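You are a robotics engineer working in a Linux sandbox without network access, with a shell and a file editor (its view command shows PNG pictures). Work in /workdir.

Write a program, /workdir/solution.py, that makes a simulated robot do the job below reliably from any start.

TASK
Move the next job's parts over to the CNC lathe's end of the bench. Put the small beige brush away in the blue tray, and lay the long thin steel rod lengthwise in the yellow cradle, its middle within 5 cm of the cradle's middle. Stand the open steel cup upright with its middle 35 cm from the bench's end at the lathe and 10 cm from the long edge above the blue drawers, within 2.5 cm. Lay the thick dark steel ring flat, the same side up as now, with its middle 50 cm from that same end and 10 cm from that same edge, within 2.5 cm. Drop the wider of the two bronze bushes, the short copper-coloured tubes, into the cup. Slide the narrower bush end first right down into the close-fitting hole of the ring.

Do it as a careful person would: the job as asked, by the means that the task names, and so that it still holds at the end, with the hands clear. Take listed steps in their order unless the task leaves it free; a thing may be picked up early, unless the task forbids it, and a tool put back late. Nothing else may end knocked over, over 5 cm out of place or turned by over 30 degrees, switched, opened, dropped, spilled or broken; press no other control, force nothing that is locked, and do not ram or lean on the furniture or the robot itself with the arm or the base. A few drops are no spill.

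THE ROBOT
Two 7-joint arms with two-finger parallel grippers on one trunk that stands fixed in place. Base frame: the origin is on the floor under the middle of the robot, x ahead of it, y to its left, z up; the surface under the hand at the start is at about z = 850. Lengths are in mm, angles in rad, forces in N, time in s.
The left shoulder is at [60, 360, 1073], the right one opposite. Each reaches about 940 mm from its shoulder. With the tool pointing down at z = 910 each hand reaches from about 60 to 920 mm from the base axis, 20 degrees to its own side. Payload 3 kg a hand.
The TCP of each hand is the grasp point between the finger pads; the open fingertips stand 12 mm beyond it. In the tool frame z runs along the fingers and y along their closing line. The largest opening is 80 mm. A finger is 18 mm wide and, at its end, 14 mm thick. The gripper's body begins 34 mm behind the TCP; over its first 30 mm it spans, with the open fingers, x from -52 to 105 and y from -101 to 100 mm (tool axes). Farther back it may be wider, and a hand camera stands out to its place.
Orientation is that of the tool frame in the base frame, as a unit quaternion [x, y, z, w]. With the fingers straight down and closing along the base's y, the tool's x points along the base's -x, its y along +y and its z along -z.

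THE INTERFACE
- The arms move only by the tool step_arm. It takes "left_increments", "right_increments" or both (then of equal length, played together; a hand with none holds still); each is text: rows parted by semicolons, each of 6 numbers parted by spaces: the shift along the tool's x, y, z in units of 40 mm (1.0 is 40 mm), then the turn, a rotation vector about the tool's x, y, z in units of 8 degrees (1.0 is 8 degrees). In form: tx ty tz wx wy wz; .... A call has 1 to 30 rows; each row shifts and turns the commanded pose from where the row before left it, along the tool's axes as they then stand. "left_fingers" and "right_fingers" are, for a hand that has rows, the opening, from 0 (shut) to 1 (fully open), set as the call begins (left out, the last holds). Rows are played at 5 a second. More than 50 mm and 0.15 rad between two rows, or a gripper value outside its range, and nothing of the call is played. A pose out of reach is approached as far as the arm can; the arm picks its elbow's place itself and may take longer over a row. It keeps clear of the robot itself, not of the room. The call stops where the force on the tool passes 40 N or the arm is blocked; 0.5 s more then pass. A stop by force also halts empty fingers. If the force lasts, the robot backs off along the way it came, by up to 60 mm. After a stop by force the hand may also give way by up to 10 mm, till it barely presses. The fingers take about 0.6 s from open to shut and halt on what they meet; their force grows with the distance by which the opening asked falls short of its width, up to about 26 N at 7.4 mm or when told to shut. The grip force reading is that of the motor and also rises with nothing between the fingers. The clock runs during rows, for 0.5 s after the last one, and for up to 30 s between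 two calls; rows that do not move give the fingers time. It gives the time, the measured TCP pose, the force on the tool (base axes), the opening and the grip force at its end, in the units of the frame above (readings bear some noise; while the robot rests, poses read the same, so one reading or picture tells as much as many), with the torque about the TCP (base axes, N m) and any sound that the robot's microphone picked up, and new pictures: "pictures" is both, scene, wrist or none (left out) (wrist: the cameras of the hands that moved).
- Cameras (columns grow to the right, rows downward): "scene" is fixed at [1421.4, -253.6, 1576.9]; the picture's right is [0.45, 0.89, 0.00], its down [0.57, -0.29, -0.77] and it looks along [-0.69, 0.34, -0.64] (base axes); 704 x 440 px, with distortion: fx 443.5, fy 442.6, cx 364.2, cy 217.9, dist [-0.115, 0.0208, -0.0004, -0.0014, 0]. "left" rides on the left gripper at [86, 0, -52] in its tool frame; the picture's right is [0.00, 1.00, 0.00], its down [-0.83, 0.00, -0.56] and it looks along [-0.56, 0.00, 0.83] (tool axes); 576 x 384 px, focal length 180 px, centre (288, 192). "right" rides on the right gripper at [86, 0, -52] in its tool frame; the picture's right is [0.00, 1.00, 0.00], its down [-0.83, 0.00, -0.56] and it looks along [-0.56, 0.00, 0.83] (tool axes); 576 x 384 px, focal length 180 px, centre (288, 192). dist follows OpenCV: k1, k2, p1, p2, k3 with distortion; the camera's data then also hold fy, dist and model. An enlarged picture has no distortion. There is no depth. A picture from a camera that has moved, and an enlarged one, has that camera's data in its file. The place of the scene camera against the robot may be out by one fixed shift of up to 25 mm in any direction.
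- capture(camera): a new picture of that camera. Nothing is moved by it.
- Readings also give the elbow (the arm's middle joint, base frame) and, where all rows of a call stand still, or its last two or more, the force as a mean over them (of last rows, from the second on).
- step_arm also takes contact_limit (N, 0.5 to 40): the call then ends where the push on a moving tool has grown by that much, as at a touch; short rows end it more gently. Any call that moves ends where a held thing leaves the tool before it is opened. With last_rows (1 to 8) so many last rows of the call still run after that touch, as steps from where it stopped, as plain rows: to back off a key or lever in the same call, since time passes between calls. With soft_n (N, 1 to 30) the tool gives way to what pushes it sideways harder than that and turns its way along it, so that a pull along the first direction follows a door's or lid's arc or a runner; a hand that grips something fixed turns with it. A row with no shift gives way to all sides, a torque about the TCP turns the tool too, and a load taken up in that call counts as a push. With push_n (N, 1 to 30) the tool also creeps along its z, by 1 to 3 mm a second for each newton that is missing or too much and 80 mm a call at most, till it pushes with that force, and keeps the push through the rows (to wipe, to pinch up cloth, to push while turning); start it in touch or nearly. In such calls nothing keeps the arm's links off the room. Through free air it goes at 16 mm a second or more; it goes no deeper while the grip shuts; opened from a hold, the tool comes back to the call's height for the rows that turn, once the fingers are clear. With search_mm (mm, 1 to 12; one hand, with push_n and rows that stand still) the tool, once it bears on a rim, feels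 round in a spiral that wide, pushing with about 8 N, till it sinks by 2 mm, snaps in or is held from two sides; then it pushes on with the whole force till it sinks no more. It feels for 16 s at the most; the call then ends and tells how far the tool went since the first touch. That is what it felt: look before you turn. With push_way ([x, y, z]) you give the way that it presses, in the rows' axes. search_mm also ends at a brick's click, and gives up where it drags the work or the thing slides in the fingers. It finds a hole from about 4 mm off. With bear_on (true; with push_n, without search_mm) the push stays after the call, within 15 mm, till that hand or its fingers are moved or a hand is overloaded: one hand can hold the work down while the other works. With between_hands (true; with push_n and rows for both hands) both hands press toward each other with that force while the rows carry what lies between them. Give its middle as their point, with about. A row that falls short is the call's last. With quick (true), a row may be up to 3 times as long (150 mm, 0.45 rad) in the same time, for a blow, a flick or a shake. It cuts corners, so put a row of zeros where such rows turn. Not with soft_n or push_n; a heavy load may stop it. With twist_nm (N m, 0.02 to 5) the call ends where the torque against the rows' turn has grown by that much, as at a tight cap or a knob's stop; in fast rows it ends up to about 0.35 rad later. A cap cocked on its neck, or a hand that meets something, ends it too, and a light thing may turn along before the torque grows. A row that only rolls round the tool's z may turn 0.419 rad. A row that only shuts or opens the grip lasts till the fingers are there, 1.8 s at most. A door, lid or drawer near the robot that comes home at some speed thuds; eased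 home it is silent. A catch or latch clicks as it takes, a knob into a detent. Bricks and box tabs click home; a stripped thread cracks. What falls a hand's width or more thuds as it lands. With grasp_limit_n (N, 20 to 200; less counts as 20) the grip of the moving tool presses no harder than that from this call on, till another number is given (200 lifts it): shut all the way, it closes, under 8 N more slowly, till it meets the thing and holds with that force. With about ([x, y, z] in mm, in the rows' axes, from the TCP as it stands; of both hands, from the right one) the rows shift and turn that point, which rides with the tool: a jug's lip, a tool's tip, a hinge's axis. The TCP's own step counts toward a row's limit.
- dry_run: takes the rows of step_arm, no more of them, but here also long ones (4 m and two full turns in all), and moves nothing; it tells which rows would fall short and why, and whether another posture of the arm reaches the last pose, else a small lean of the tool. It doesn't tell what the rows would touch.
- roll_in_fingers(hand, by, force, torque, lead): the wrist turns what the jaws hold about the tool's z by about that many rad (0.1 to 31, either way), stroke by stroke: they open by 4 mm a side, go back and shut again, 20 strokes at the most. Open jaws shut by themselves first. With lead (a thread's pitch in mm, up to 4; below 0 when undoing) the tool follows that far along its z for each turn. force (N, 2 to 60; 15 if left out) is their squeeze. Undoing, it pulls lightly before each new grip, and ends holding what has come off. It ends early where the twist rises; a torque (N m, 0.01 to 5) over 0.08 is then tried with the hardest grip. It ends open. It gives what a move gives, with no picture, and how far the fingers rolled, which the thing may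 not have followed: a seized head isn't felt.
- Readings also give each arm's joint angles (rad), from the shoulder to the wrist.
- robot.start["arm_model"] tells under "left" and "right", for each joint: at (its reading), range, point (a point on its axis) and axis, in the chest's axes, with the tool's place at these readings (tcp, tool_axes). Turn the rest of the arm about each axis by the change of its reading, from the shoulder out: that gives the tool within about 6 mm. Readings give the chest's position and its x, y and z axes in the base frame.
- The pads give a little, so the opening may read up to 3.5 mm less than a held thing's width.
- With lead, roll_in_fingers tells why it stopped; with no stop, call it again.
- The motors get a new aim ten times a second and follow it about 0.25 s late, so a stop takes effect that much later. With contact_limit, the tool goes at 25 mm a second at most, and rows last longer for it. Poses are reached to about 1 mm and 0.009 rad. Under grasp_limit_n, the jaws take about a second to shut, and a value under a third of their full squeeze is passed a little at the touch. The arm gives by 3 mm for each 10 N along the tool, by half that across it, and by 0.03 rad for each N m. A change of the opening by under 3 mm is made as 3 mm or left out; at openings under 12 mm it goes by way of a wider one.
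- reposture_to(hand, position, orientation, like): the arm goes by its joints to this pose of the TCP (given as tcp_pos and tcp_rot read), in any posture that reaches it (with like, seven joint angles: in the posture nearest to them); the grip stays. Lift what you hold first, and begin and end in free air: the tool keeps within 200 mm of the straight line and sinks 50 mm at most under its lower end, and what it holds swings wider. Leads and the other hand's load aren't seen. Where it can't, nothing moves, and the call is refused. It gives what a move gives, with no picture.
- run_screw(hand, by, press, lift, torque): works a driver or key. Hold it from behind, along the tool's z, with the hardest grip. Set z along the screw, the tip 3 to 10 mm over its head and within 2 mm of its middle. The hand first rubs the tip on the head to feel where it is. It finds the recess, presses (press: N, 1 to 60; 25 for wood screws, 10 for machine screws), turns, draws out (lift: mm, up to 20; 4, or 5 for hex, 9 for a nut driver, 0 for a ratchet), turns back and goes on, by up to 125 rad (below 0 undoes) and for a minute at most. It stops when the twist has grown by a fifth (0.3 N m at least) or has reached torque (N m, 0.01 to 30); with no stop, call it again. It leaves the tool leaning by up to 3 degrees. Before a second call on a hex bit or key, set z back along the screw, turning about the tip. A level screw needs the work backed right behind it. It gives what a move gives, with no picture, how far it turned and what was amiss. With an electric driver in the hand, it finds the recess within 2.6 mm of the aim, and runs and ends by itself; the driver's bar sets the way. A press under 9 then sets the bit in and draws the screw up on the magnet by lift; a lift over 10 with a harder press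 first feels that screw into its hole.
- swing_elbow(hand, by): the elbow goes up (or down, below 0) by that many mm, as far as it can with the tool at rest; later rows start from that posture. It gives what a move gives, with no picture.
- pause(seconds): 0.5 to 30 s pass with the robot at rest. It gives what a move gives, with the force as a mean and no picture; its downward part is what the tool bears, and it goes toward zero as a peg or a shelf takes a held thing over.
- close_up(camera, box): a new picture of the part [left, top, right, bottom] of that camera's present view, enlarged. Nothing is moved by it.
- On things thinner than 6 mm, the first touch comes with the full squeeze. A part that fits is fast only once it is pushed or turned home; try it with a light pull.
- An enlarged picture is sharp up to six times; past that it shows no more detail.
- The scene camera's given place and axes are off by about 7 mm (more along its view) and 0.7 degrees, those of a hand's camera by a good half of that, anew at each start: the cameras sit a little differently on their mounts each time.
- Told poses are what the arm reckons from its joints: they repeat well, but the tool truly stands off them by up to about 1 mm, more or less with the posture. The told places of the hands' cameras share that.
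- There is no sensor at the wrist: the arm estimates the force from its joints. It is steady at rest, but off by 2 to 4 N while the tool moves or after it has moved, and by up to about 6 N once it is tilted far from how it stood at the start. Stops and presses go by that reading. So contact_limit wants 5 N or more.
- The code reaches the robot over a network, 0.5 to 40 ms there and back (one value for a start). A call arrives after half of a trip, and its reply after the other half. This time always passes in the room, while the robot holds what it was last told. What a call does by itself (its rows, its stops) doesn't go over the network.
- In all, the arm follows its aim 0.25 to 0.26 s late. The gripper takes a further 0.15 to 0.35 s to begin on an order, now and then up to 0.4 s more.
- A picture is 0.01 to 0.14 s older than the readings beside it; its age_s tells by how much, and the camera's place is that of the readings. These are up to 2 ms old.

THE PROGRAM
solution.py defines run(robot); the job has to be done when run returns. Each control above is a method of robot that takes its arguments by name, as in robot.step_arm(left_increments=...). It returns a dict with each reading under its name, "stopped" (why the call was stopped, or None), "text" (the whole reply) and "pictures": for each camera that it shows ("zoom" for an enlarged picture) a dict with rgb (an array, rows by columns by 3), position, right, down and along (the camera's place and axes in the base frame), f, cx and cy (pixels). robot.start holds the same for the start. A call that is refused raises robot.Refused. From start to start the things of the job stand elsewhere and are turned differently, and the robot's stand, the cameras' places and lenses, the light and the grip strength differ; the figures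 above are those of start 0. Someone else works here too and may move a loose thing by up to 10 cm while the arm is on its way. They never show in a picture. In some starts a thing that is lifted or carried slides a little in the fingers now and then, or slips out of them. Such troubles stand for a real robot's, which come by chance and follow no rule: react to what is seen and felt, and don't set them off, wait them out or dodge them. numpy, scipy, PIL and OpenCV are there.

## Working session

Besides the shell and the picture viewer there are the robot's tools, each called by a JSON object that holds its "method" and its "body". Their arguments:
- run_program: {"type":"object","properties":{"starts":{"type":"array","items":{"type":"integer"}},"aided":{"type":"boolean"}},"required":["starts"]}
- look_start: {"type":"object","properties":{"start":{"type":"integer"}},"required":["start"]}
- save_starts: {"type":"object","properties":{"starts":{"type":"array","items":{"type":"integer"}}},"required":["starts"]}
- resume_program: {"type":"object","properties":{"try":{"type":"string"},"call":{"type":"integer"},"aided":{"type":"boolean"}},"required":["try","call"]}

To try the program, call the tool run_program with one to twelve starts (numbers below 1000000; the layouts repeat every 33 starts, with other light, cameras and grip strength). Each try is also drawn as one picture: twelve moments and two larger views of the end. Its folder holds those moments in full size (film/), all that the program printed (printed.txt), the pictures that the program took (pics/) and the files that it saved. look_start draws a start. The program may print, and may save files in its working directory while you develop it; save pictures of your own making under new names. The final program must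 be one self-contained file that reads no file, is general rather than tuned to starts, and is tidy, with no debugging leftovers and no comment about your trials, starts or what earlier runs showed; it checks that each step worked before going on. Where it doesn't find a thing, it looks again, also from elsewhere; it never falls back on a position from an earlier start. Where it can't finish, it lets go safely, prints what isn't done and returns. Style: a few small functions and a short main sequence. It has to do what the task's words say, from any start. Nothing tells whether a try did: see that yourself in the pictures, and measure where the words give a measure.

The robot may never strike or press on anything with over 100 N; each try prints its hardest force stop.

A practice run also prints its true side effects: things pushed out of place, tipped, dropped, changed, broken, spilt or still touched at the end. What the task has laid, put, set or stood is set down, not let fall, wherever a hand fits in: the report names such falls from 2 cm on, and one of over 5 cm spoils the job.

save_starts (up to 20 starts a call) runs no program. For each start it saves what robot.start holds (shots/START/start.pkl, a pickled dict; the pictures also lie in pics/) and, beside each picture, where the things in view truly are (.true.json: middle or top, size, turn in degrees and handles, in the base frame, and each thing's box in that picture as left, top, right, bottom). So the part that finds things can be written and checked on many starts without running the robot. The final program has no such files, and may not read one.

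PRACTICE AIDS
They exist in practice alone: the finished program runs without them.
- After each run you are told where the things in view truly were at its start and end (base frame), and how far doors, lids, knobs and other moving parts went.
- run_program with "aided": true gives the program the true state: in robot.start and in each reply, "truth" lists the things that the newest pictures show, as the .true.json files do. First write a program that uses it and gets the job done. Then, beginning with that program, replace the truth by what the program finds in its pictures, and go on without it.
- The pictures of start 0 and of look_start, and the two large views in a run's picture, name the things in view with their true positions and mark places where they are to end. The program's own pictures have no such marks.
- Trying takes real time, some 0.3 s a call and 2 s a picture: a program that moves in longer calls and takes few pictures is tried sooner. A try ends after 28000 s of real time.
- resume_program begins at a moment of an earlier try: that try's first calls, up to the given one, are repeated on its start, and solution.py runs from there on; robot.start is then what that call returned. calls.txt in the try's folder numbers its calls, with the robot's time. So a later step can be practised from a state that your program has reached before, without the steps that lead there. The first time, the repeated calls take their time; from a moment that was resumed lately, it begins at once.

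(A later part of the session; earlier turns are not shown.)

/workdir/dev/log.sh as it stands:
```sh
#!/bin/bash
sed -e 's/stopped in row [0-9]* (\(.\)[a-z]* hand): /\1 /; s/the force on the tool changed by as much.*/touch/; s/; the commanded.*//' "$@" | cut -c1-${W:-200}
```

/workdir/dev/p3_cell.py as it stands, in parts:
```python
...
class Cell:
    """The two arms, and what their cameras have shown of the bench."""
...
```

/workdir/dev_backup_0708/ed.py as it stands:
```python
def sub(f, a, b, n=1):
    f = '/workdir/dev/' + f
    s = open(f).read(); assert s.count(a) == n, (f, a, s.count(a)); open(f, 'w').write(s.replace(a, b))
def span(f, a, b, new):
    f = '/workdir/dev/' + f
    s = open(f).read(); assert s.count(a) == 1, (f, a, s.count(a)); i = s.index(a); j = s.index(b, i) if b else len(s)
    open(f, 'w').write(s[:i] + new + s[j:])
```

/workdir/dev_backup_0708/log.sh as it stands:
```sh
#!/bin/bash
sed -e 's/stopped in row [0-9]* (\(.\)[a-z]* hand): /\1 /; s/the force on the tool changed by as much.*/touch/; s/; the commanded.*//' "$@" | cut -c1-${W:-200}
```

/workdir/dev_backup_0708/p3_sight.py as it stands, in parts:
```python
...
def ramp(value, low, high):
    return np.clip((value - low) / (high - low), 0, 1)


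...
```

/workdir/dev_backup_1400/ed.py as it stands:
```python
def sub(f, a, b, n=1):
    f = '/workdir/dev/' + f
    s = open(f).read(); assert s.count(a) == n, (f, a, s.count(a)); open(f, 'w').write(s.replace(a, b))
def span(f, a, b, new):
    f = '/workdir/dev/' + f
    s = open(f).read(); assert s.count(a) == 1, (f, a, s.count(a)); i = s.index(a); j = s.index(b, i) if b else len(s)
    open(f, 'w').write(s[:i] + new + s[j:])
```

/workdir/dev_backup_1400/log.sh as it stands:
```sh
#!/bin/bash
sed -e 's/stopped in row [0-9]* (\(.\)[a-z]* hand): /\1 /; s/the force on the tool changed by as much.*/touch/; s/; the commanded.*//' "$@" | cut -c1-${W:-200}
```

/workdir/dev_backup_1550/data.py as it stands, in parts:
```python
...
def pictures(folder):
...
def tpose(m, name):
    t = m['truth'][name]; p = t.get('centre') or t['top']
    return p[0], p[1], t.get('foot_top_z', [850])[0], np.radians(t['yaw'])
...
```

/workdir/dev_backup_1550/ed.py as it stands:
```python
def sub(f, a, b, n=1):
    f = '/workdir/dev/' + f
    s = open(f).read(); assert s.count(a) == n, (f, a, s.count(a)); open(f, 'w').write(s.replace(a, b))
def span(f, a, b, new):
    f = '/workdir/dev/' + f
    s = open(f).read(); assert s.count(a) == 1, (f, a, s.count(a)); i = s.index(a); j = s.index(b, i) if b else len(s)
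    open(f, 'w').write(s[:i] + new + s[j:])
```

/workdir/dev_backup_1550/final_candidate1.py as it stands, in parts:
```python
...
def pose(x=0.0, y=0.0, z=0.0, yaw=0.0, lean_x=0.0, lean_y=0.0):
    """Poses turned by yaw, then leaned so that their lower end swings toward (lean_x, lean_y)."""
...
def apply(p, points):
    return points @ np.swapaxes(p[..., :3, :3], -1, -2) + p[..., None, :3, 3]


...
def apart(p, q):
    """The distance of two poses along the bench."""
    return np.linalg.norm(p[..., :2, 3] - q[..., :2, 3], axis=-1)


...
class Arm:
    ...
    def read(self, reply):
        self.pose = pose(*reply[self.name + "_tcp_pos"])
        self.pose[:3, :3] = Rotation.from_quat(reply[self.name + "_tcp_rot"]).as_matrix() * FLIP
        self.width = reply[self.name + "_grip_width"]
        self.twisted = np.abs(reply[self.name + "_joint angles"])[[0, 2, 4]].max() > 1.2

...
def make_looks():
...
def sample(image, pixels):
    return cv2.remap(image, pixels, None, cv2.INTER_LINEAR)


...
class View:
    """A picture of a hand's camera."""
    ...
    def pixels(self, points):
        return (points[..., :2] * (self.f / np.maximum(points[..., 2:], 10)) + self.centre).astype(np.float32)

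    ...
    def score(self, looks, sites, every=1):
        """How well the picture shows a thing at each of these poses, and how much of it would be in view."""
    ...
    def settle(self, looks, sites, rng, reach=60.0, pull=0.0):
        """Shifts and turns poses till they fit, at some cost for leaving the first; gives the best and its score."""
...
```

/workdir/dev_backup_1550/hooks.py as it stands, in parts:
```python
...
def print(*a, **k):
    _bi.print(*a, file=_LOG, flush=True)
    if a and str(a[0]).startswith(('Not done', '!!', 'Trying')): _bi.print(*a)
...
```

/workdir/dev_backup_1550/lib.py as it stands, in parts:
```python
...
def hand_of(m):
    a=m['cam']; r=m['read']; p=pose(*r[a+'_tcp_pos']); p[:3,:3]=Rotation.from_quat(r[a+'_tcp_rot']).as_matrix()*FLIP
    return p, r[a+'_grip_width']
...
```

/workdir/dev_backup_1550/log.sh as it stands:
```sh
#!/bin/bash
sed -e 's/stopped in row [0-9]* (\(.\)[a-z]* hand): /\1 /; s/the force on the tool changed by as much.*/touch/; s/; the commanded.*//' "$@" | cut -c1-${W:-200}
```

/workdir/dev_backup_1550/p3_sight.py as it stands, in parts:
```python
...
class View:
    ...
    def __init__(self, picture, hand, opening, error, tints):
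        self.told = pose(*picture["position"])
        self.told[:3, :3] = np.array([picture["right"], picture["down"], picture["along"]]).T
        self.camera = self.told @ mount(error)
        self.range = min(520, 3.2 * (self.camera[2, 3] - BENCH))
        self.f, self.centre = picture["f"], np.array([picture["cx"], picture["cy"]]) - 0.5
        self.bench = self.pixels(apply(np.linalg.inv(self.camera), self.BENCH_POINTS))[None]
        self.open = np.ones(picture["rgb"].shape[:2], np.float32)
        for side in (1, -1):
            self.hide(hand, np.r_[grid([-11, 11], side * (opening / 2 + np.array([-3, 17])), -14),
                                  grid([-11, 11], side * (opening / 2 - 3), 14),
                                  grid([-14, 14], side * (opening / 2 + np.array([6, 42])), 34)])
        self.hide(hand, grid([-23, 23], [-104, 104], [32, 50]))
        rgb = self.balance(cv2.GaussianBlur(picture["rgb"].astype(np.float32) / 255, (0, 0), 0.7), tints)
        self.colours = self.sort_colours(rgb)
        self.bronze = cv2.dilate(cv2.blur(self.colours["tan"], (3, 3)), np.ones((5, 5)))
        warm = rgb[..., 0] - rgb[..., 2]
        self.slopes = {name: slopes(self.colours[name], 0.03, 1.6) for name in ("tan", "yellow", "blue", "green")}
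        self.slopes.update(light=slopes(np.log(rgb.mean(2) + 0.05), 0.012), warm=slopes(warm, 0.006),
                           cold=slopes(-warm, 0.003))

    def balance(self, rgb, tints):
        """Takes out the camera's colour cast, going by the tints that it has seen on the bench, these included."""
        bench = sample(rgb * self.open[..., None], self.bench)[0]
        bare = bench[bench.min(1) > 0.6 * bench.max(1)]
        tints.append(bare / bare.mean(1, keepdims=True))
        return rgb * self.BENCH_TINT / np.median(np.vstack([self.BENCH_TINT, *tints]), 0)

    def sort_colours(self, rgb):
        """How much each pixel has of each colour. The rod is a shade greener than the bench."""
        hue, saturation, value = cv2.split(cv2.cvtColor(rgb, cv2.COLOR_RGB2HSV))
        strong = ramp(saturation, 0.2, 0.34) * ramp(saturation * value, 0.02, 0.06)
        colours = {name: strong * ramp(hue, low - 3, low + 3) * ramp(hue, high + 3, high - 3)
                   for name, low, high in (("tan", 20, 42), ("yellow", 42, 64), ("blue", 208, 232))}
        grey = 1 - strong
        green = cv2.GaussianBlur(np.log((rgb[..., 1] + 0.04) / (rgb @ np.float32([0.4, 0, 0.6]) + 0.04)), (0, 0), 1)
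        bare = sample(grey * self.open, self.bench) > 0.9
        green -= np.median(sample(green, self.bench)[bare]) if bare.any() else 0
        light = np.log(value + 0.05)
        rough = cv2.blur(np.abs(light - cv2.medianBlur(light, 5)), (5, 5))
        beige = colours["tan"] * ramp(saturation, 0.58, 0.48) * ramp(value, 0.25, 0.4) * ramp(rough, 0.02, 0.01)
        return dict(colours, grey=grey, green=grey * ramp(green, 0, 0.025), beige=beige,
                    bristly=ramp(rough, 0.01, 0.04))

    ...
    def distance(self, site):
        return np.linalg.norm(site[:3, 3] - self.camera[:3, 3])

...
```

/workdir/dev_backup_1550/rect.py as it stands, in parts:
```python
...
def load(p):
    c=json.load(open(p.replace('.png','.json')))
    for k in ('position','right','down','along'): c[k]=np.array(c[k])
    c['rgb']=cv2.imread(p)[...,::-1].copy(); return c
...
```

```bash
cd /workdir; grep -v "stop \[" runs/037_start205/log.txt | grep -v "^    \[.*look . $" | W=150 dev/log.sh | grep -v "look" ; for s in 181 203; do echo == $s; sed -n '/^narrow bush/,$p' runs/037_start$s/log.txt | W=190 dev/log.sh; done
```

```text
corner [ 518.275 -601.637    0.005] (522.0, -600.0)
corner [ 520.265 -596.19     0.001] (522.0, -600.0)
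brush right relay None [ 812.58 -197.48  885.25    3.09    0.38   -0.02] [-24.69   0.    25.25   0.    -0.38  -0.  ]
brush left direct None [713.63 154.86 875.25  -2.61  -0.33  -0.2 ] [-27.31   0.    25.25   0.     0.38  -0.  ]
brush left direct None [714.69 156.97 875.25   0.54  -0.33  -0.2 ] [27.31  0.   25.25  0.   -0.38 -0.  ]
brush left direct None [703.7  149.37 875.25   0.54  -0.33  -0.2 ] [14.31  0.   25.25  0.   -0.38 -0.  ]
brush left direct None [703.57 149.55 875.25  -2.6   -0.33  -0.2 ] [-14.31   0.    25.25   0.     0.38  -0.  ]
brush left direct None [714.95 156.1  875.25  -2.61  -0.33  -0.2 ] [-27.31   0.    25.25   0.     0.38  -0.  ]
brush left direct None [714.64 155.71 875.25   0.55  -0.33  -0.2 ] [27.31  0.   25.25  0.   -0.38 -0.  ]
Trying again, as the brush was lost on the way.
brush left direct None [700.4  146.97 875.25  -2.59  -0.33  -0.2 ] [-14.31   0.    25.25   0.     0.38  -0.  ]
brush left direct None [698.13 145.72 875.25  -2.62   0.33   0.19] [-11.69   0.    25.25   0.    -0.38  -0.  ]
brush left direct None [700.83 145.64 875.25   0.52  -0.33  -0.19] [14.31  0.   25.25  0.   -0.38 -0.  ]
rod right direct None [556.45 236.8  864.     1.52  -0.    -0.  ] [-28.   0.  14.   0.  -0.  -0.]
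cup right direct None [580.43 -15.91 890.5    0.52  -0.    -0.  ] [ 0.   0.  40.5  0.  -0.  -0. ]
ring left direct None [714.05  63.83 869.5   -0.52  -0.    -0.  ] [ 0.  26.6 19.5  0.  -0.  -0. ]
wide bush right direct drop_in [638.13 180.41 880.47   0.79   0.1    0.1 ] [-0.49  0.   30.47  0.    0.14 -0.  ]
Trying again, as the wide bush was lost on the way.
wide bush right direct drop_in [661.51 154.67 880.47   0.79   0.1    0.1 ] [-0.49  0.   30.47  0.    0.14 -0.  ]
narrow bush left direct slide_in [616.39  74.01 880.    -0.52  -0.    -0.  ] [ 0.  0. 30.  0. -0. -0.]
   slide depth 14.8
END {'brush': ([909.0, 319.0, 871.0], -164.0, 0), 'tray': ([927.0, 325.0, 854.0], 16.0, None), 'rod': ([790.0, -192.0, 868.0], 90.0, 0), 'cup': ([620.
real 2217 cpu 145
== 181
narrow bush left direct slide_in [645.21 268.51 880.    -0.26  -0.    -0.  ] [ 0.  0. 30.  0. -0. -0.]
    [177] look l rod None [-14.8   0.    4.    0. ] tilt 60 | NARR 0.82 [0.1 0.2 0. ]
    [179] look l rod None [-14.8   0.    4.    0. ] tilt 60 | NARR 0.83 [-0.2  0.2  0. ]
    [186] look l rod None [-14.8   0.    4.    0. ] tilt 60 | RING 0.75 [-0.1  0.7  0. ] | HELD [0.4 0.  1.4] tilt 1 w 30.6
      [188] stop [602.9, -162.0, 907.5] [0.7, 0.1, 0.1] 30.3 l touch
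      [189] stop [602.6, -162.4, 907.5] [0.7, 0.7, -0.1] 30.3 l touch
      [191] stop [616.1, -153.8, 903.8] [-0.2, -0.7, -0.6] 30.3 l touch
   slide depth -0.1
Trying again, as the narrow bush does not go in.
    [194] look l rod None [-14.8   0.    4.    0. ] tilt 60 | HELD [ 0.6  0.2 -3.1] tilt 0 w 30.3
      [196] stop [653.5, -0.3, 882.7] [0.6, 0.1, 0.2] 30.3 l touch
      [197] stop [653.2, 0.2, 882.8] [0.6, 0.0, 0.6] 30.3 l touch
    [201] look l rod None [-14.8   0.    4.    0. ] tilt 60 | NARR 0.81 [0.4 0.1 0. ]
narrow bush left direct slide_in [652.77   0.34 880.    -0.52  -0.    -0.  ] [ 0.  0. 30.  0. -0. -0.]
    [203] look l rod None [-14.8   0.    4.    0. ] tilt 60 | NARR 0.8 [ 0.5 -0.1  0. ]
    [205] look l rod None [-14.8   0.    4.    0. ] tilt 60 | NARR 0.8 [ 0.4 -0.2  0. ]
    [211] look l rod None [-14.8   0.    4.    0. ] tilt 60 | RING 0.75 [0.2 0.9 0. ] | HELD [0.4 0.1 0.4] tilt 0 w 30.3
      [213] stop [598.8, -164.3, 912.0] [2.0, 0.2, -0.2] 30.3 l touch
      [214] stop [598.4, -163.8, 912.0] [1.4, 0.3, -0.4] 30.3 l touch
   slide depth 14.2
    [223] look l rod None [-14.8   0.    4.    0. ] tilt 60 | NARR 0.83 [ 1.1  0.1 -1. ]
    [226] look l BRUS 0.67 [-0.2  0.2  0.   3.1] | rod None [-14.8   0.    4.    0. ] tilt 60
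    [230] look r ROD 0.55 [-0.4 -0.8  4.  -0. ] tilt 60
    [232] look r CUP 0.56 [-0.3 -0.1  0. ]
    [234] look r RING 0.56 [-2.3 -1.3  0. ]
    [236] look r WIDE 0.73 [ 0.4 -0.6  0. ]
    [238] look r NARR 0.9 [-1.1  1.5  2. ]
END {'brush': ([942.0, 140.0, 871.0], 180.0, 0), 'tray': ([956.0, 159.0, 854.0], -132.0, None), 'rod': ([790.0, -253.0, 868.0], 90.0, 60), 'cup': ([621.0, -303.0, 880.0], -158.0, 0), 'strip'
real 1633 cpu 64
== 203
narrow bush left direct slide_in [644.99 193.54 880.    -0.26  -0.    -0.  ] [ 0.  0. 30.  0. -0. -0.]
    [188] look l NARR 0.83 [0.1 0.  0. ]
    [190] look l NARR 0.83 [-0.2  0.3  0. ]
    [197] look l RING 0.71 [0.2 0.  0. ] | HELD [ 0.3  0.5 -0.3] tilt 1 w 30.4
      [199] stop [601.7, -159.0, 908.4] [-2.6, -0.1, 1.3] 30.4 l touch
      [200] stop [601.5, -158.0, 908.5] [-2.7, -2.0, 0.8] 30.4 l touch
      [202] stop [614.7, -151.5, 905.1] [-0.7, 0.3, -0.7] 30.4 l touch
   slide depth -0.4
Trying again, as the narrow bush does not go in.
    [205] look l HELD [ 0.4  0.1 -0.2] tilt 1 w 30.4
      [207] stop [650.7, 0.7, 880.3] [-1.9, 0.2, 1.4] 30.4 l touch
      [208] stop [651.6, -0.6, 880.1] [-2.2, 0.4, 0.9] 30.4 l touch
    [212] look l NARR 0.81 [0.2 0.1 0. ]
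narrow bush left direct slide_in [650.79   1.05 880.    -0.52  -0.    -0.  ] [ 0.  0. 30.  0. -0. -0.]
    [214] look l NARR 0.82 [0.1 0.2 0. ]
    [216] look l NARR 0.8 [0.5 0.  0. ]
    [222] look l RING 0.68 [-0.5 -0.1  0. ] | HELD [-0.1  0.5 -1.1] tilt 0 w 30.4
      [224] stop [597.8, -162.4, 909.3] [0.2, -0.8, -0.4] 30.4 l touch
      [225] stop [597.7, -162.3, 909.3] [-0.3, -3.0, 0.1] 30.4 l touch
   slide depth 14.7
    [234] look l NARR 0.84 [ 0.1 -1.7  2.5]
    [237] look l BRUS 0.68 [ 3.5  0.   0.  -0. ]
    [241] look r ROD 0.52 [-1.2  0.3  0.  -0. ]
    [243] look r CUP 0.55 [-1.6 -1.   0. ]
    [245] look r RING 0.58 [ 1.6 -0.2  0. ]
    [247] look r WIDE 0.75 [-0.2  1.1  0. ]
    [249] look r NARR 0.87 [0.5 1.9 1.5]
END {'brush': ([862.0, 78.0, 871.0], 0.0, 0), 'tray': ([859.0, 78.0, 854.0], -83.0, None), 'rod': ([791.0, -239.0, 868.0], 90.0, 0), 'cup': ([620.0, -298.0, 880.0], -18.0, 0), 'strip': ([645
real 1528 cpu 73
```

```bash
cd /workdir; sed -n '1,/^rod right/p' runs/037_start205/log.txt | W=170 dev/log.sh | sed -n '10,80p'; grep -h "slide depth" runs/03[0-7]*/log.txt runs/02*/log.txt | awk '{print ($3>1.7)?"ok":"fail"}' | sort | uniq -c
```

```text
brush right relay None [ 812.58 -197.48  885.25    3.09    0.38   -0.02] [-24.69   0.    25.25   0.    -0.38  -0.  ]
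    [27] look r BRUS 0.84 [-0.1  0.7  0.   3.1]
    [29] look r BRUS 0.84 [-1.   0.6  0.   3.1]
    [37] look r HELD [-0.6 -0.  -0.2] tilt 0 w 35.7
    [43] look r BRUS 0.75 [-0.8  0.4  0.  -3.1]
brush left direct None [713.63 154.86 875.25  -2.61  -0.33  -0.2 ] [-27.31   0.    25.25   0.     0.38  -0.  ]
    [50] look l BRUS None [-0.8  0.4  0.  -3.1]
    [52] look l BRUS None [-0.8  0.4  0.  -3.1]
    [54] look l BRUS None [-0.8  0.4  0.  -3.1]
    [57] look l BRUS None [-0.8  0.4  0.  -3.1]
    [61] look r BRUS 0.79 [ 1.2  1.4  0.  -3.1]
brush left direct None [714.69 156.97 875.25   0.54  -0.33  -0.2 ] [27.31  0.   25.25  0.   -0.38 -0.  ]
    [65] look l BRUS None [ 1.2  1.4  0.  -3.1]
    [67] look l BRUS None [ 1.2  1.4  0.  -3.1]
    [69] look l BRUS None [ 1.2  1.4  0.  -3.1]
    [72] look l BRUS None [ 1.2  1.4  0.  -3.1]
    [76] look r BRUS 0.81 [ 0.9  0.6  0.  -3.1]
brush left direct None [703.7  149.37 875.25   0.54  -0.33  -0.2 ] [14.31  0.   25.25  0.   -0.38 -0.  ]
    [80] look l BRUS None [ 0.9  0.6  0.  -3.1]
    [82] look l BRUS None [ 0.9  0.6  0.  -3.1]
    [84] look l BRUS None [ 0.9  0.6  0.  -3.1]
    [87] look l BRUS None [ 0.9  0.6  0.  -3.1]
    [91] look r BRUS 0.81 [ 0.9  0.8  0.  -3.1]
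brush left direct None [703.57 149.55 875.25  -2.6   -0.33  -0.2 ] [-14.31   0.    25.25   0.     0.38  -0.  ]
    [96] look l BRUS None [ 0.9  0.8  0.  -3.1]
    [98] look l BRUS None [ 0.9  0.8  0.  -3.1]
    [100] look l BRUS None [ 0.9  0.8  0.  -3.1]
    [103] look l BRUS None [ 0.9  0.8  0.  -3.1]
    [107] look r BRUS 0.82 [ 1.   0.8  0.  -3.1]
brush left direct None [714.95 156.1  875.25  -2.61  -0.33  -0.2 ] [-27.31   0.    25.25   0.     0.38  -0.  ]
    [112] look l BRUS None [ 1.   0.8  0.  -3.1]
    [114] look l BRUS None [ 1.   0.8  0.  -3.1]
    [116] look l BRUS None [ 1.   0.8  0.  -3.1]
    [119] look l BRUS None [ 1.   0.8  0.  -3.1]
    [123] look r BRUS 0.81 [ 0.5  0.3  0.  -3.1]
brush left direct None [714.64 155.71 875.25   0.55  -0.33  -0.2 ] [27.31  0.   25.25  0.   -0.38 -0.  ]
    [127] look l BRUS 0.62 [ 0.8 -0.2  0.   3.1]
    [129] look l BRUS 0.82 [ 0.2 -0.2  0.  -3.1]
      [133] stop [714.4, 154.3, 921.1] [-1.2, 0.8, -1.7] 0.0 l the held thing left the tool
Trying again, as the brush was lost on the way.
    [136] look l BRUS 0.42 [ 1.3 -0.1  0.   0. ]
brush left direct None [700.4  146.97 875.25  -2.59  -0.33  -0.2 ] [-14.31   0.    25.25   0.     0.38  -0.  ]
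    [139] look l BRUS None [ 1.3 -0.1  0.   0. ]
    [141] look l BRUS None [ 1.3 -0.1  0.   0. ]
    [143] look l BRUS None [ 1.3 -0.1  0.   0. ]
    [146] look l BRUS None [ 1.3 -0.1  0.   0. ]
    [150] look r BRUS 0.8 [1.3 0.3 0.  0. ]
brush left direct None [698.13 145.72 875.25  -2.62   0.33   0.19] [-11.69   0.    25.25   0.    -0.38  -0.  ]
    [155] look l BRUS None [1.3 0.3 0.  0. ]
    [157] look l BRUS None [1.3 0.3 0.  0. ]
    [159] look l BRUS 0.75 [ 1. -1.  0.  0.]
brush left direct None [700.83 145.64 875.25   0.52  -0.33  -0.19] [14.31  0.   25.25  0.   -0.38 -0.  ]
    [161] look l BRUS 0.55 [ 1.1 -0.8  0.   0. ]
    [163] look l BRUS 0.83 [ 0.3 -0.5  0.   0. ]
    [171] look l TRAY 0.76 [-0.2 -0.6  0.  -3.1] | HELD [ 0.2  0.1 -0.1] tilt 0 w 35.7
      [173] stop [895.9, 315.1, 879.1] [-1.2, 0.5, 2.3] 35.7 l touch
    [178] look l BRUS 0.83 [0.3 0.2 0.  0. ]
rod right direct None [556.45 236.8  864.     1.52  -0.    -0.  ] [-28.   0.  14.   0.  -0.  -0.]
      8 fail
     43 ok
```

```bash
cd /workdir; ls runs/037_start205/pics | head -40; cat dev/lib.py; cat dev/replay.py | head -60
```

```text
000_left.json
000_left.png
000_right.json
000_right.png
000_scene.json
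000_scene.png
004_right.json
004_right.png
009_left.json
009_left.png
012_left.json
012_left.png
015_left.json
015_left.png
017_left.json
017_left.png
023_right.json
023_right.png
026_right.json
026_right.png
029_right.json
029_right.png
031_right.json
031_right.png
035_right.json
035_right.png
038_right.json
038_right.png
049_right.json
049_right.png
057_right.json
057_right.png
066_left.json
066_left.png
069_left.json
069_left.png
071_left.json
071_left.png
075_left.json
075_left.png
import sys; sys.path.insert(0,'/workdir/dev')
from data import *
exec(''.join(open('/workdir/dev/'+n).read() for n in ('p1_core.py','p2_things.py','p3_sight.py','p3_cell.py')))
np.set_printoptions(suppress=True, linewidth=200, precision=2)
def hand_of(m):
    a=m['cam']; r=m['read']; p=pose(*r[a+'_tcp_pos']); p[:3,:3]=Rotation.from_quat(r[a+'_tcp_rot']).as_matrix()*FLIP
    return p, r[a+'_grip_width']
def draw(im,view,looks,site,col,s=1):
    fr=np.linalg.inv(view.camera)@site; m=np.concatenate([g for _,g in looks.edges])
    P=apply(fr,m[:,:3]); w=m[:,3:6]@fr[:3,:3].T; side=m[:,6:9]@fr[:3,:3].T
    n=np.cross(w,P); n/=np.linalg.norm(n,axis=1,keepdims=True)
    px=view.pixels(P-m[:,9:10]*n)[(side*P).sum(1)<0]
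    for u,v in px: cv2.circle(im,(int((u+.5)*s),int((v+.5)*s)),1,col,-1)
import sys; sys.path.insert(0,'dev')
from lib import *
from multiprocessing import Pool
import time
cv2.setNumThreads(1)
class Fake:
    start=pickle.load(open('shots/0/start.pkl','rb'))
skip=eval(sys.argv[1])
def one(d):
    r=Fake(); cell=Cell(r); out=d[-2:]+'\n'; E=[]; t0=time.time()
    for k,(f,c,m) in enumerate(pictures(d)):
        if c['f']>200 or k in skip: continue
        arm=cell.left if m['cam']=='left' else cell.right
        arm.pose,arm.width=hand_of(m); r.capture=lambda camera:{'pictures':{camera:c}}
        seen=cell.look(arm)
        for th in seen:
            e=numbers(np.linalg.inv(pose(*tpose(m,th.name)))@th.pose)
            if np.linalg.norm(e[:3])>14 or (th.turns<3 and abs(wrap(e[3]*th.turns))>.15): out+='  %d %s %s %s\n'%(k,th.name,e[:4].round(1),cell.scores[th.name])
        tgt={6:'brush',11:'cup',12:'ring',14:'narrow bush',16:'rod'}.get(k)
        if tgt:
            th=cell.things[tgt]; e=(np.linalg.inv(arm.pose)@th.pose)[:2,3]-(np.linalg.inv(arm.pose)@pose(*tpose(m,tgt)))[:2,3] if th.pose is not None else None
            E.append('%s %s %s'%(tgt[:4],e.round(1),cell.scores.get(tgt)))
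        if k==10: out+='  missing %s\n'%[n for n,t in cell.things.items() if t.pose is None] if any(t.pose is None for t in cell.things.values()) else ''
    return out+'  '+' | '.join(E)+' t=%.0f'%(time.time()-t0)
for o in Pool(2).imap(one,sorted(glob.glob('runs/008_start*'))): print(o)
```

```bash
cd /workdir; cat dev/data.py; cat > /tmp/v.py <<'E'
import sys; sys.path.insert(0,'dev')
from lib import *
d='runs/037_start205'
r=type('F',(),{'start':pickle.load(open('shots/0/start.pkl','rb'))})(); cell=Cell(r)
ims=[]
for k,(f,c,m) in enumerate(pictures(d)):
    if c['f']>200: continue
    arm=cell.left if m['cam']=='left' else cell.right
    arm.pose,arm.width=hand_of(m)
    view=View(c,arm.pose,arm.width,np.zeros(6),arm.tints)
    if m['n'] in (50,52,61,127,129,139,159):
        T=pose(*tpose(m,'brush')); L=cell.looks['brush']
        s,sc=view.settle(L,T[None],cell.rng,10)
        fr=(np.linalg.inv(view.camera)@s); sp=view.pixels(apply(fr,L.spots))[None]
        rgb=view.balance(cv2.GaussianBlur(c['rgb'].astype(np.float32)/255,(0,0),.7),list(arm.tints))
        hsv=cv2.cvtColor(rgb,cv2.COLOR_RGB2HSV)
        print(m['n'],m['cam'],round(sc,2),view.score(L,s[None])[1],'hsv',np.median(sample(hsv,sp)[0],0),'tan',sample(view.colours['tan'],sp).mean(),'beige',sample(view.colours['beige'],sp).mean(),'bristly',sample(view.colours['bristly'],sp).mean())
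        u,v=sp[0].mean(0).astype(int); u=np.clip(u,80,496); v=np.clip(v,60,324)
        crop=lambda a:cv2.resize(a[v-60:v+60,u-80:u+80],None,fx=2,fy=2)
        ims.append(np.vstack([crop(c['rgb'][...,::-1])]+[crop(np.dstack([view.colours[n]*255]*3).astype(np.uint8)) for n in('tan','beige')]))
cv2.imwrite('/tmp/m.png',np.hstack(ims[:5]))
E
export OMP_NUM_THREADS=1 OPENBLAS_NUM_THREADS=1; python3 /tmp/v.py
```

```text
import json, pickle, glob, os, cv2, numpy as np
from scipy.spatial.transform import Rotation
def pictures(folder):
    meta = pickle.load(open(folder + '/meta.pkl', 'rb'))
    files = [f for f in sorted(glob.glob(folder + '/pics/*.png'), key=lambda f: int(os.path.basename(f).split('_')[0])) if not os.path.basename(f).startswith('000_')]
    files = files[len(files) - len(meta):]
    for a, b in zip(meta[-2::-1], meta[:0:-1]):
        a['truth'] = {**b['truth'], **a['truth']}
    for f, m in zip(files, meta):
        if m['cam'] == 'scene': continue
        c = json.load(open(f[:-4] + '.json')); c['rgb'] = cv2.imread(f)[..., ::-1].copy()
        yield f, c, m
def tpose(m, name):
    t = m['truth'][name]; p = t.get('centre') or t['top']
    return p[0], p[1], t.get('foot_top_z', [850])[0], np.radians(t['yaw'])
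def proj(c, P):
    q = (np.asarray(P, float) - c['position']) @ np.array([c['right'], c['down'], c['along']]).T
    return q[..., :2] / q[..., 2:] * c['f'] + [c['cx'], c['cy']]
50 left 0.17 [1.] hsv [46.48  0.36  1.01] tan 0.26232004 beige 0.26232004 bristly 0.0
52 left 0.02 [1.] hsv [54.71  0.3   1.  ] tan 0.24617177 beige 0.24617177 bristly 0.02220085
61 right 0.8 [1.] hsv [35.17  0.39  0.87] tan 1.0 beige 1.0 bristly 0.0
127 left 0.65 [1.] hsv [41.65  0.37  1.01] tan 0.53377306 beige 0.53377306 bristly 0.0
129 left 0.82 [1.] hsv [35.57  0.41  0.97] tan 0.8742991 beige 0.8742991 bristly 0.0
139 left 0.12 [1.] hsv [53.73  0.32  1.01] tan 0.283517 beige 0.283517 bristly 0.0
159 left 0.8 [1.] hsv [41.51  0.39  1.01] tan 0.5639976 beige 0.5639976 bristly 0.0
```

View /tmp/m.png

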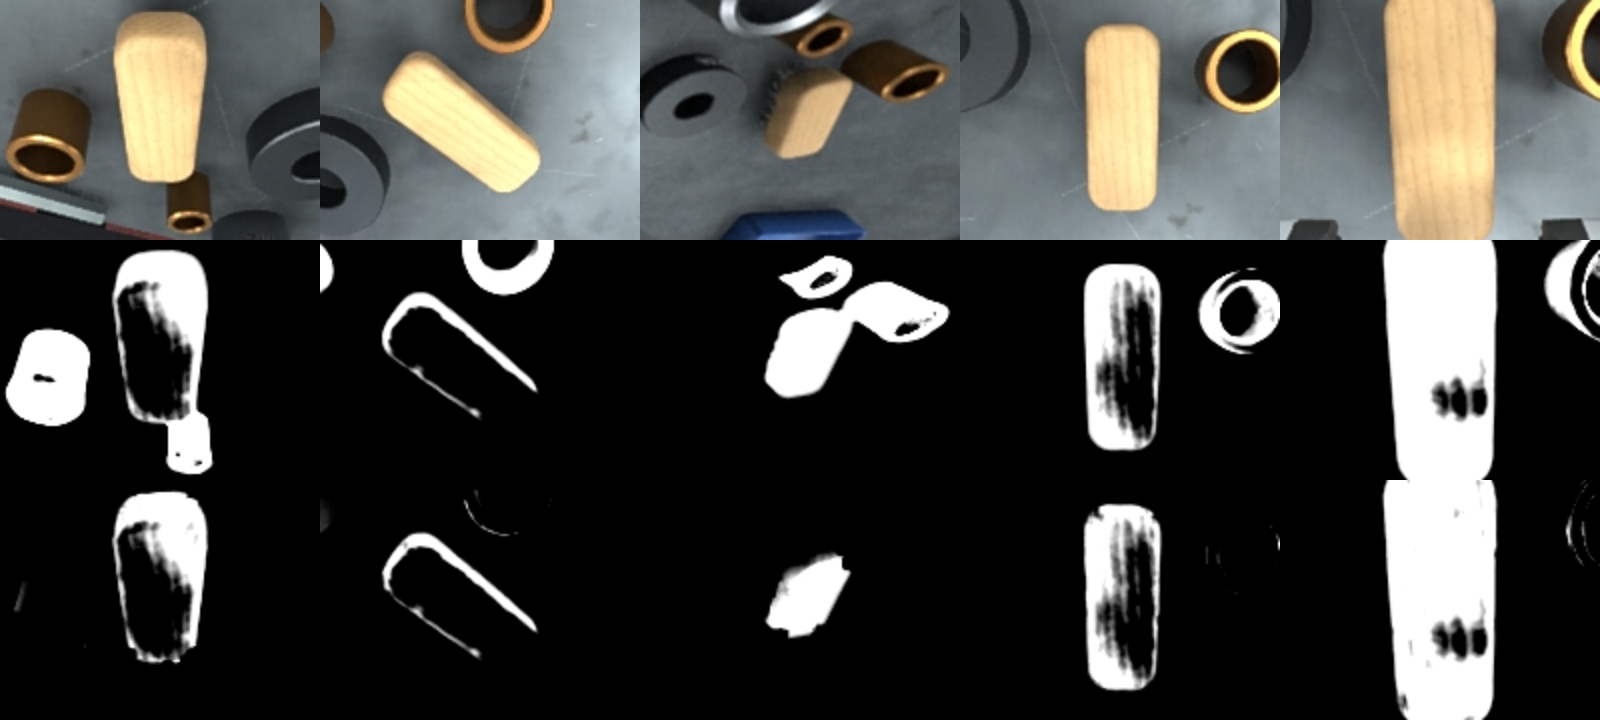

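```bash
cd /workdir; cat > dev/clip_stat.py <<'E'
import sys; sys.path.insert(0,'dev')
from lib import *
looks=make_looks(); rows=[]
for d in sorted(glob.glob('runs/0*_start*')):
    if not os.path.exists(d+'/meta.pkl'): continue
    try: pics=list(pictures(d))
    except Exception as e: continue
    tints={'left':[],'right':[]}
    for f,c,m in pics:
        if c['f']>200 or 'brush' not in m['truth'] or 'cradle' not in m['truth']: continue
        hand,w=hand_of(m)
        cam=pose(*c['position']); cam[:3,:3]=np.array([c['right'],c['down'],c['along']]).T
        raw=cv2.GaussianBlur(c['rgb'].astype(np.float32)/255,(0,0),.7)
        for n in ('brush','cradle','wide bush','tray'):
            if n not in m['truth'] or n not in m['seen'] or m['truth'][n].get('tilt'): continue
            T=pose(*tpose(m,n))
            if n=='cradle': T[2,3]=850
            if n=='tray': T[2,3]=850
            P=apply(np.linalg.inv(cam)@T,looks[n].spots)
            if P[:,2].min()<40 or np.linalg.norm(P.mean(0))>330: continue
            px=(P[:,:2]/P[:,2:]*c['f']+[c['cx']-.5,c['cy']-.5]).astype(np.float32)
            if px.min()<3 or px[:,0].max()>572 or px[:,1].max()>290: continue
            rows.append((d,m['cam'],m['n'],n,f,sample(raw,px[None])[0]))
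pickle.dump(rows,open('/tmp/clip.pkl','wb'))
E
export OMP_NUM_THREADS=1 OPENBLAS_NUM_THREADS=1; time python3 dev/clip_stat.py; cat > /tmp/c2.py <<'E'
import pickle,numpy as np,cv2,collections
np.set_printoptions(suppress=True,precision=2,linewidth=200)
rows=pickle.load(open('/tmp/clip.pkl','rb'))
for n in ('brush','cradle','wide bush'):
    R=[r for r in rows if r[3]==n]; cams=collections.defaultdict(list)
    for r in R: cams[r[0].split('start')[1],r[1]].append(r)
    print(n,len(R),len(cams))
    out=[]
    for k,v in cams.items():
        med=np.array([np.median(r[5],0) for r in v]); i=med[:,1].argmax(); out.append((med[i,1],k,med[i],cv2.cvtColor(med[i][None,None].astype(np.float32),cv2.COLOR_RGB2HSV)[0,0],v[i][4]))
    out.sort(key=lambda o:-o[0])
    for o in out[:12]: print('  ',*o[1:])
    print('  G quantiles',np.quantile([o[0] for o in out],[0,.1,.5,.9,1]))
E
python3 /tmp/c2.py
```

```text
brush 1280 183
   ('205', 'left') [1.   1.   0.81] [60.12  0.18  1.  ] runs/037_start205/pics/131_left.png
   ('199', 'left') [0.92 0.79 0.59] [36.32  0.36  0.92] runs/037_start199/pics/285_left.png
   ('173', 'left') [0.95 0.78 0.58] [32.18  0.4   0.95] runs/027_start173/pics/165_left.png
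   ('198', 'left') [0.91 0.77 0.59] [35.02  0.36  0.91] runs/037_start198/pics/193_left.png
   ('72', 'left') [0.88 0.76 0.58] [37.18  0.34  0.88] runs/009_start72/pics/167_left.png
   ('151', 'left') [0.9  0.75 0.55] [34.54  0.39  0.9 ] runs/024_start151/pics/221_left.png
   ('204', 'right') [0.89 0.75 0.55] [34.9   0.38  0.89] runs/035_start204/pics/063_right.png
   ('168', 'left') [0.88 0.74 0.58] [33.08  0.33  0.88] runs/025_start168/pics/107_left.png
   ('113', 'left') [0.85 0.74 0.54] [37.98  0.36  0.85] runs/023_start113/pics/096_left.png
   ('132', 'right') [0.78 0.73 0.57] [45.18  0.27  0.78] runs/024_start132/pics/1084_right.png
   ('174', 'right') [0.84 0.73 0.55] [37.19  0.34  0.84] runs/024_start174/pics/037_right.png
   ('200', 'right') [0.8  0.72 0.53] [43.76  0.33  0.8 ] runs/035_start200/pics/070_right.png
  G quantiles [0.37 0.55 0.63 0.71 1.  ]
cradle 1367 133
   ('177', 'left') [0.94 0.84 0.39] [49.37  0.58  0.94] runs/027_start177/pics/196_left.png
   ('204', 'right') [0.91 0.79 0.32] [48.25  0.65  0.91] runs/035_start204/pics/100_right.png
   ('138', 'left') [0.79 0.75 0.36] [54.67  0.54  0.79] runs/024_start138/pics/197_left.png
   ('41', 'right') [0.8  0.71 0.25] [50.24  0.69  0.8 ] runs/008_start41/pics/017_right.png
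   ('165', 'left') [0.79 0.7  0.33] [49.14  0.59  0.79] runs/025_start165/pics/081_left.png
   ('200', 'right') [0.75 0.7  0.35] [52.46  0.53  0.75] runs/035_start200/pics/042_right.png
   ('0', 'right') [0.81 0.7  0.29] [47.91  0.64  0.81] runs/005_start0/pics/033_right.png
   ('138', 'right') [0.81 0.7  0.3 ] [46.71  0.63  0.81] runs/024_start138/pics/244_right.png
   ('133', 'right') [0.78 0.7  0.29] [49.69  0.63  0.78] runs/024_start133/pics/238_right.png
   ('132', 'right') [0.7  0.69 0.32] [57.23  0.54  0.7 ] runs/024_start132/pics/1084_right.png
   ('141', 'right') [0.76 0.68 0.27] [50.49  0.64  0.76] runs/023_start141/pics/089_right.png
   ('80', 'right') [0.76 0.68 0.33] [48.71  0.56  0.76] runs/019_start80/pics/146_right.png
  G quantiles [0.49 0.54 0.61 0.68 0.84]
wide bush 2562 188
   ('200', 'right') [0.97 0.97 0.79] [60.88  0.19  0.97] runs/035_start200/pics/070_right.png
   ('85', 'right') [0.93 0.88 0.64] [49.35  0.31  0.93] runs/018_start85/pics/186_right.png
   ('81', 'right') [0.94 0.81 0.55] [40.77  0.42  0.94] runs/018_start81/pics/050_right.png
   ('134', 'left') [0.96 0.81 0.56] [37.11  0.42  0.96] runs/024_start134/pics/106_left.png
   ('201', 'left') [0.87 0.8  0.59] [45.86  0.32  0.87] runs/037_start201/pics/050_left.png
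   ('178', 'right') [0.85 0.77 0.53] [45.32  0.38  0.85] runs/027_start178/pics/351_right.png
   ('133', 'right') [0.9  0.77 0.52] [38.4   0.43  0.9 ] runs/024_start133/pics/177_right.png
   ('68', 'right') [0.83 0.76 0.52] [47.01  0.37  0.83] runs/009_start68/pics/156_right.png
   ('166', 'right') [0.8  0.76 0.61] [48.69  0.24  0.8 ] runs/025_start166/pics/156_right.png
   ('44', 'left') [0.82 0.76 0.53] [48.    0.35  0.82] runs/008_start44/pics/021_left.png
   ('151', 'right') [0.91 0.74 0.54] [32.82  0.41  0.91] runs/024_start151/pics/134_right.png
   ('10', 'left') [0.86 0.74 0.53] [38.    0.38  0.86] runs/007_start10/pics/167_left.png
  G quantiles [0.11 0.29 0.48 0.7  0.97]
real	1m5.181s
user	0m52.486s
sys	0m2.058s
```

```bash
cd /workdir; cp dev/p3_sight.py /tmp/p3_sight_old.py; python3 - <<'E'
import sys; sys.path.insert(0,'dev')
from ed import *
sub('p3_sight.py','''        rgb = self.balance(cv2.GaussianBlur(picture["rgb"].astype(np.float32) / 255, (0, 0), 0.7), tints)
        self.colours = self.sort_colours(rgb)
''','''        raw = cv2.GaussianBlur(picture["rgb"].astype(np.float32) / 255, (0, 0), 0.7)
        rgb = self.balance(raw, tints)
        self.colours = self.sort_colours(rgb, glare=ramp(raw[..., 0], 0.95, 0.99))
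''')
sub('p3_sight.py','''    def sort_colours(self, rgb):
        """How much each pixel has of each colour. The rod is a shade greener than the bench."""
        hue, saturation, value = cv2.split(cv2.cvtColor(rgb, cv2.COLOR_RGB2HSV))
''','''    def sort_colours(self, rgb, glare):
        """How much each pixel has of each colour. Tan turns pale yellow in glare. The rod is a shade greener than
        the bench."""
        hue, saturation, value = cv2.split(cv2.cvtColor(rgb, cv2.COLOR_RGB2HSV))
        bleached = glare * ramp(rgb[..., 0] - rgb[..., 2], 0.05, 0.12) * (saturation < 0.5) > 0.5
        hue[bleached], saturation[bleached] = 34, 0.4
''')
E
export OMP_NUM_THREADS=1 OPENBLAS_NUM_THREADS=1; sed -i 's/in (50,52,61,127,129,139,159)/in (50,52,54,57,65,67,80,96,98,112,114,127,136,139,141,155,157)/' /tmp/v.py; python3 /tmp/v.py
```

```text
50 left 0.73 [1.] hsv [45.26  0.37  1.01] tan 1.0 beige 1.0 bristly 0.0
52 left 0.8 [1.] hsv [54.38  0.31  1.01] tan 1.0 beige 1.0 bristly 0.0
54 left 0.77 [1.] hsv [57.76  0.3   1.01] tan 1.0 beige 1.0 bristly 0.0
57 left 0.75 [1.] hsv [55.9   0.28  1.01] tan 1.0 beige 1.0 bristly 0.0
65 left 0.82 [1.] hsv [44.88  0.35  1.01] tan 1.0 beige 1.0 bristly 0.0
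67 left 0.78 [1.] hsv [55.43  0.31  1.01] tan 1.0 beige 1.0 bristly 0.0
80 left 0.83 [1.] hsv [47.22  0.34  1.01] tan 1.0 beige 1.0 bristly 0.0
96 left 0.68 [1.] hsv [56.97  0.32  1.01] tan 1.0 beige 1.0 bristly 0.0
98 left 0.8 [1.] hsv [50.64  0.33  1.01] tan 1.0 beige 1.0 bristly 0.0
112 left 0.68 [1.] hsv [56.81  0.31  1.01] tan 1.0 beige 1.0 bristly 0.0
114 left 0.79 [1.] hsv [54.52  0.32  1.01] tan 1.0 beige 1.0 bristly 0.0
127 left 0.82 [1.] hsv [42.03  0.37  1.01] tan 1.0 beige 1.0 bristly 0.0
136 left 0.82 [1.] hsv [42.72  0.36  1.01] tan 1.0 beige 1.0 bristly 0.0
139 left 0.7 [1.] hsv [50.85  0.34  1.01] tan 1.0 beige 1.0 bristly 0.0
141 left 0.79 [1.] hsv [55.61  0.31  1.01] tan 1.0 beige 1.0 bristly 0.0
155 left 0.77 [1.] hsv [48.91  0.35  1.01] tan 1.0 beige 1.0 bristly 0.0
157 left 0.77 [1.] hsv [57.73  0.28  1.01] tan 1.0 beige 1.0 bristly 0.0
```

View /tmp/m.png

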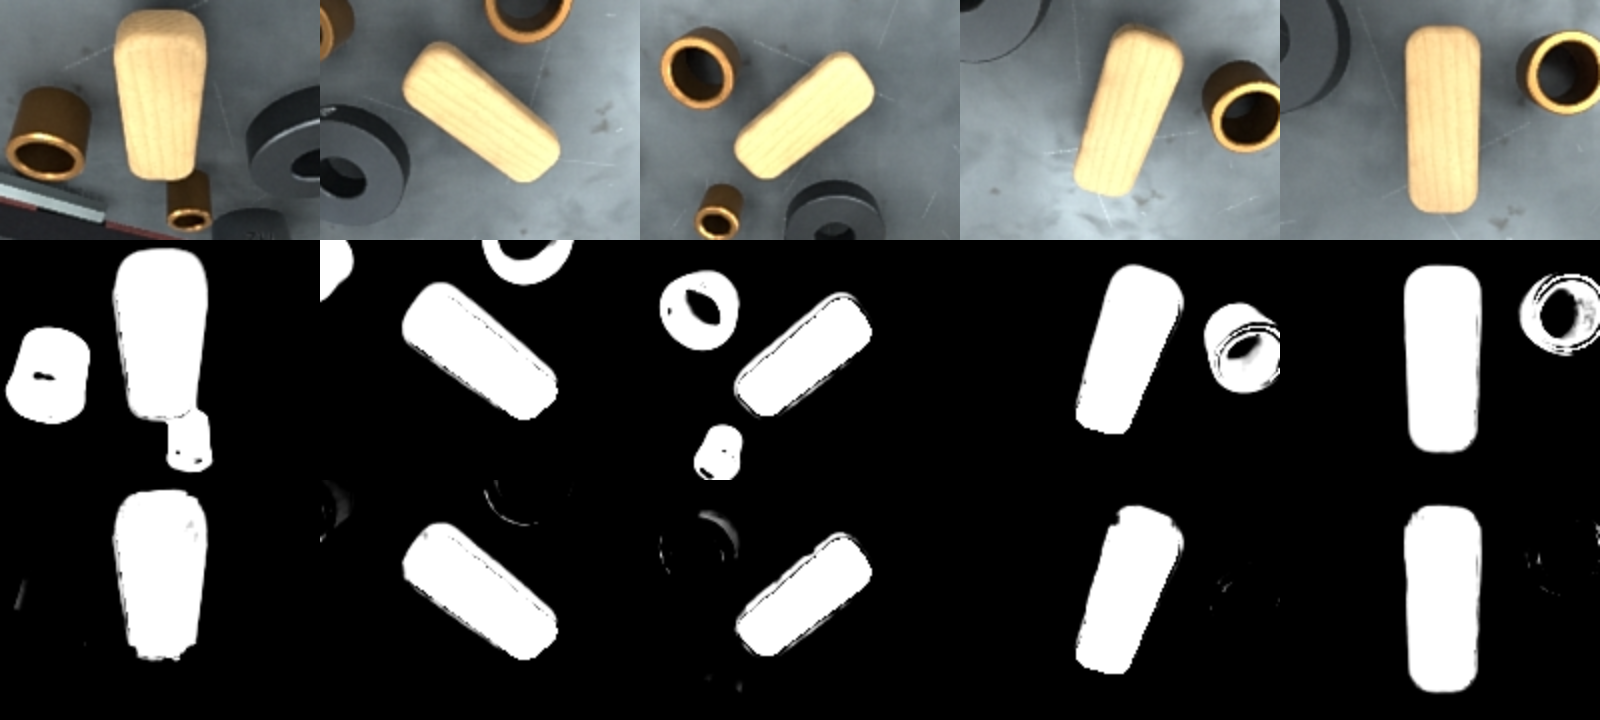

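```bash
cd /workdir; python3 - <<'E'
import sys; sys.path.insert(0,'dev')
from ed import *
sub('p3_sight.py','''        self.colours = self.sort_colours(rgb, glare=ramp(raw[..., 0], 0.95, 0.99))
''','''        glare = (cv2.dilate(raw[..., 0], np.ones((5, 5))) > 0.97) & (raw[..., 2] < 0.88)
        self.colours = self.sort_colours(rgb, glare)
''')
sub('p3_sight.py','''        bleached = glare * ramp(rgb[..., 0] - rgb[..., 2], 0.05, 0.12) * (saturation < 0.5) > 0.5
''','''        bleached = glare & (rgb[..., 0] - rgb[..., 2] > 0.1) & (saturation < 0.5)
''')
E
cat > /tmp/reg.py <<'E'
import sys; sys.path.insert(0,'dev')
from lib import *
New=View
g=dict(globals()); exec(open('/tmp/p3_sight_old.py').read(),g); Old=g['View']
looks=make_looks(); rng=np.random.default_rng(0); out=[]
for d in sorted(glob.glob('runs/037_start*')+glob.glob('runs/027_start*')+glob.glob('runs/035_start20[04]')):
    tints={'left':[],'right':[]}
    for f,c,m in pictures(d):
        if c['f']>200: continue
        hand,w=hand_of(m)
        if (c['rgb'][:280,:,0]>250).sum()<60: continue
        a=Old(c,hand,w,np.zeros(6),list(tints[m['cam']])); b=New(c,hand,w,np.zeros(6),tints[m['cam']])
        for n in ('brush','cradle','wide bush','narrow bush','cup','ring','rod'):
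            if n not in m['truth'] or n not in m['seen'] or m['truth'][n].get('tilt'): continue
            T=pose(*tpose(m,n))
            if n=='cradle': T[2,3]=850
            if a.distance(T)>300: continue
            sa,sb=(v.settle(looks[n],T[None],np.random.default_rng(0),8) for v in (a,b))
            out.append((n,sa[1],sb[1],apart(sa[0],sb[0]),f))
for n in ('brush','cradle','wide bush','narrow bush','cup','ring','rod'):
    R=[o for o in out if o[0]==n and max(o[1:3])>.45]; D=np.array([o[2]-o[1] for o in R])
    print(n,len(R),np.quantile(D,[0,.05,.5,.95,1]),'shift',np.quantile([o[3] for o in R if o[1]>.5],[.5,.95,1]),[ (o[4][5:],round(o[1],2),round(o[2],2)) for o in R if o[2]-o[1]<-.08])
E
export OMP_NUM_THREADS=1 OPENBLAS_NUM_THREADS=1; python3 /tmp/v.py | cut -c1-20 | tr '\n' ';'; time python3 /tmp/reg.py
```

```text
50 left 0.74 [1.] hs;52 left 0.85 [1.] hs;54 left 0.82 [1.] hs;57 left 0.81 [1.] hs;65 left 0.81 [1.] hs;67 left 0.85 [1.] hs;80 left 0.8 [1.] hsv;96 left 0.74 [1.] hs;98 left 0.85 [1.] hs;112 left 0.74 [1.] h;114 left 0.85 [1.] h;127 left 0.81 [1.] h;136 left 0.8 [1.] hs;139 left 0.75 [1.] h;141 left 0.85 [1.] h;155 left 0.76 [1.] h;157 left 0.85 [1.] h;brush 58 [-0.01  0.    0.2   0.85  0.85] shift [0.   0.26 0.54] []
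cradle 11 [-0.07 -0.04  0.    0.    0.01] shift [0.   0.27 0.42] []
wide bush 119 [-0.    0.    0.    0.24  0.34] shift [0.   1.82 2.48] []
narrow bush 151 [-0.    0.    0.    0.07  0.28] shift [0.   0.16 2.04] []
cup 86 [-0.  0.  0.  0.  0.] shift [0.   0.   0.12] []
ring 102 [-0.01  0.    0.    0.    0.  ] shift [0. 0. 0.] []
rod 31 [0. 0. 0. 0. 0.] shift [0.  0.  0.1] []
real	1m21.926s
user	1m21.361s
sys	0m0.603s
```

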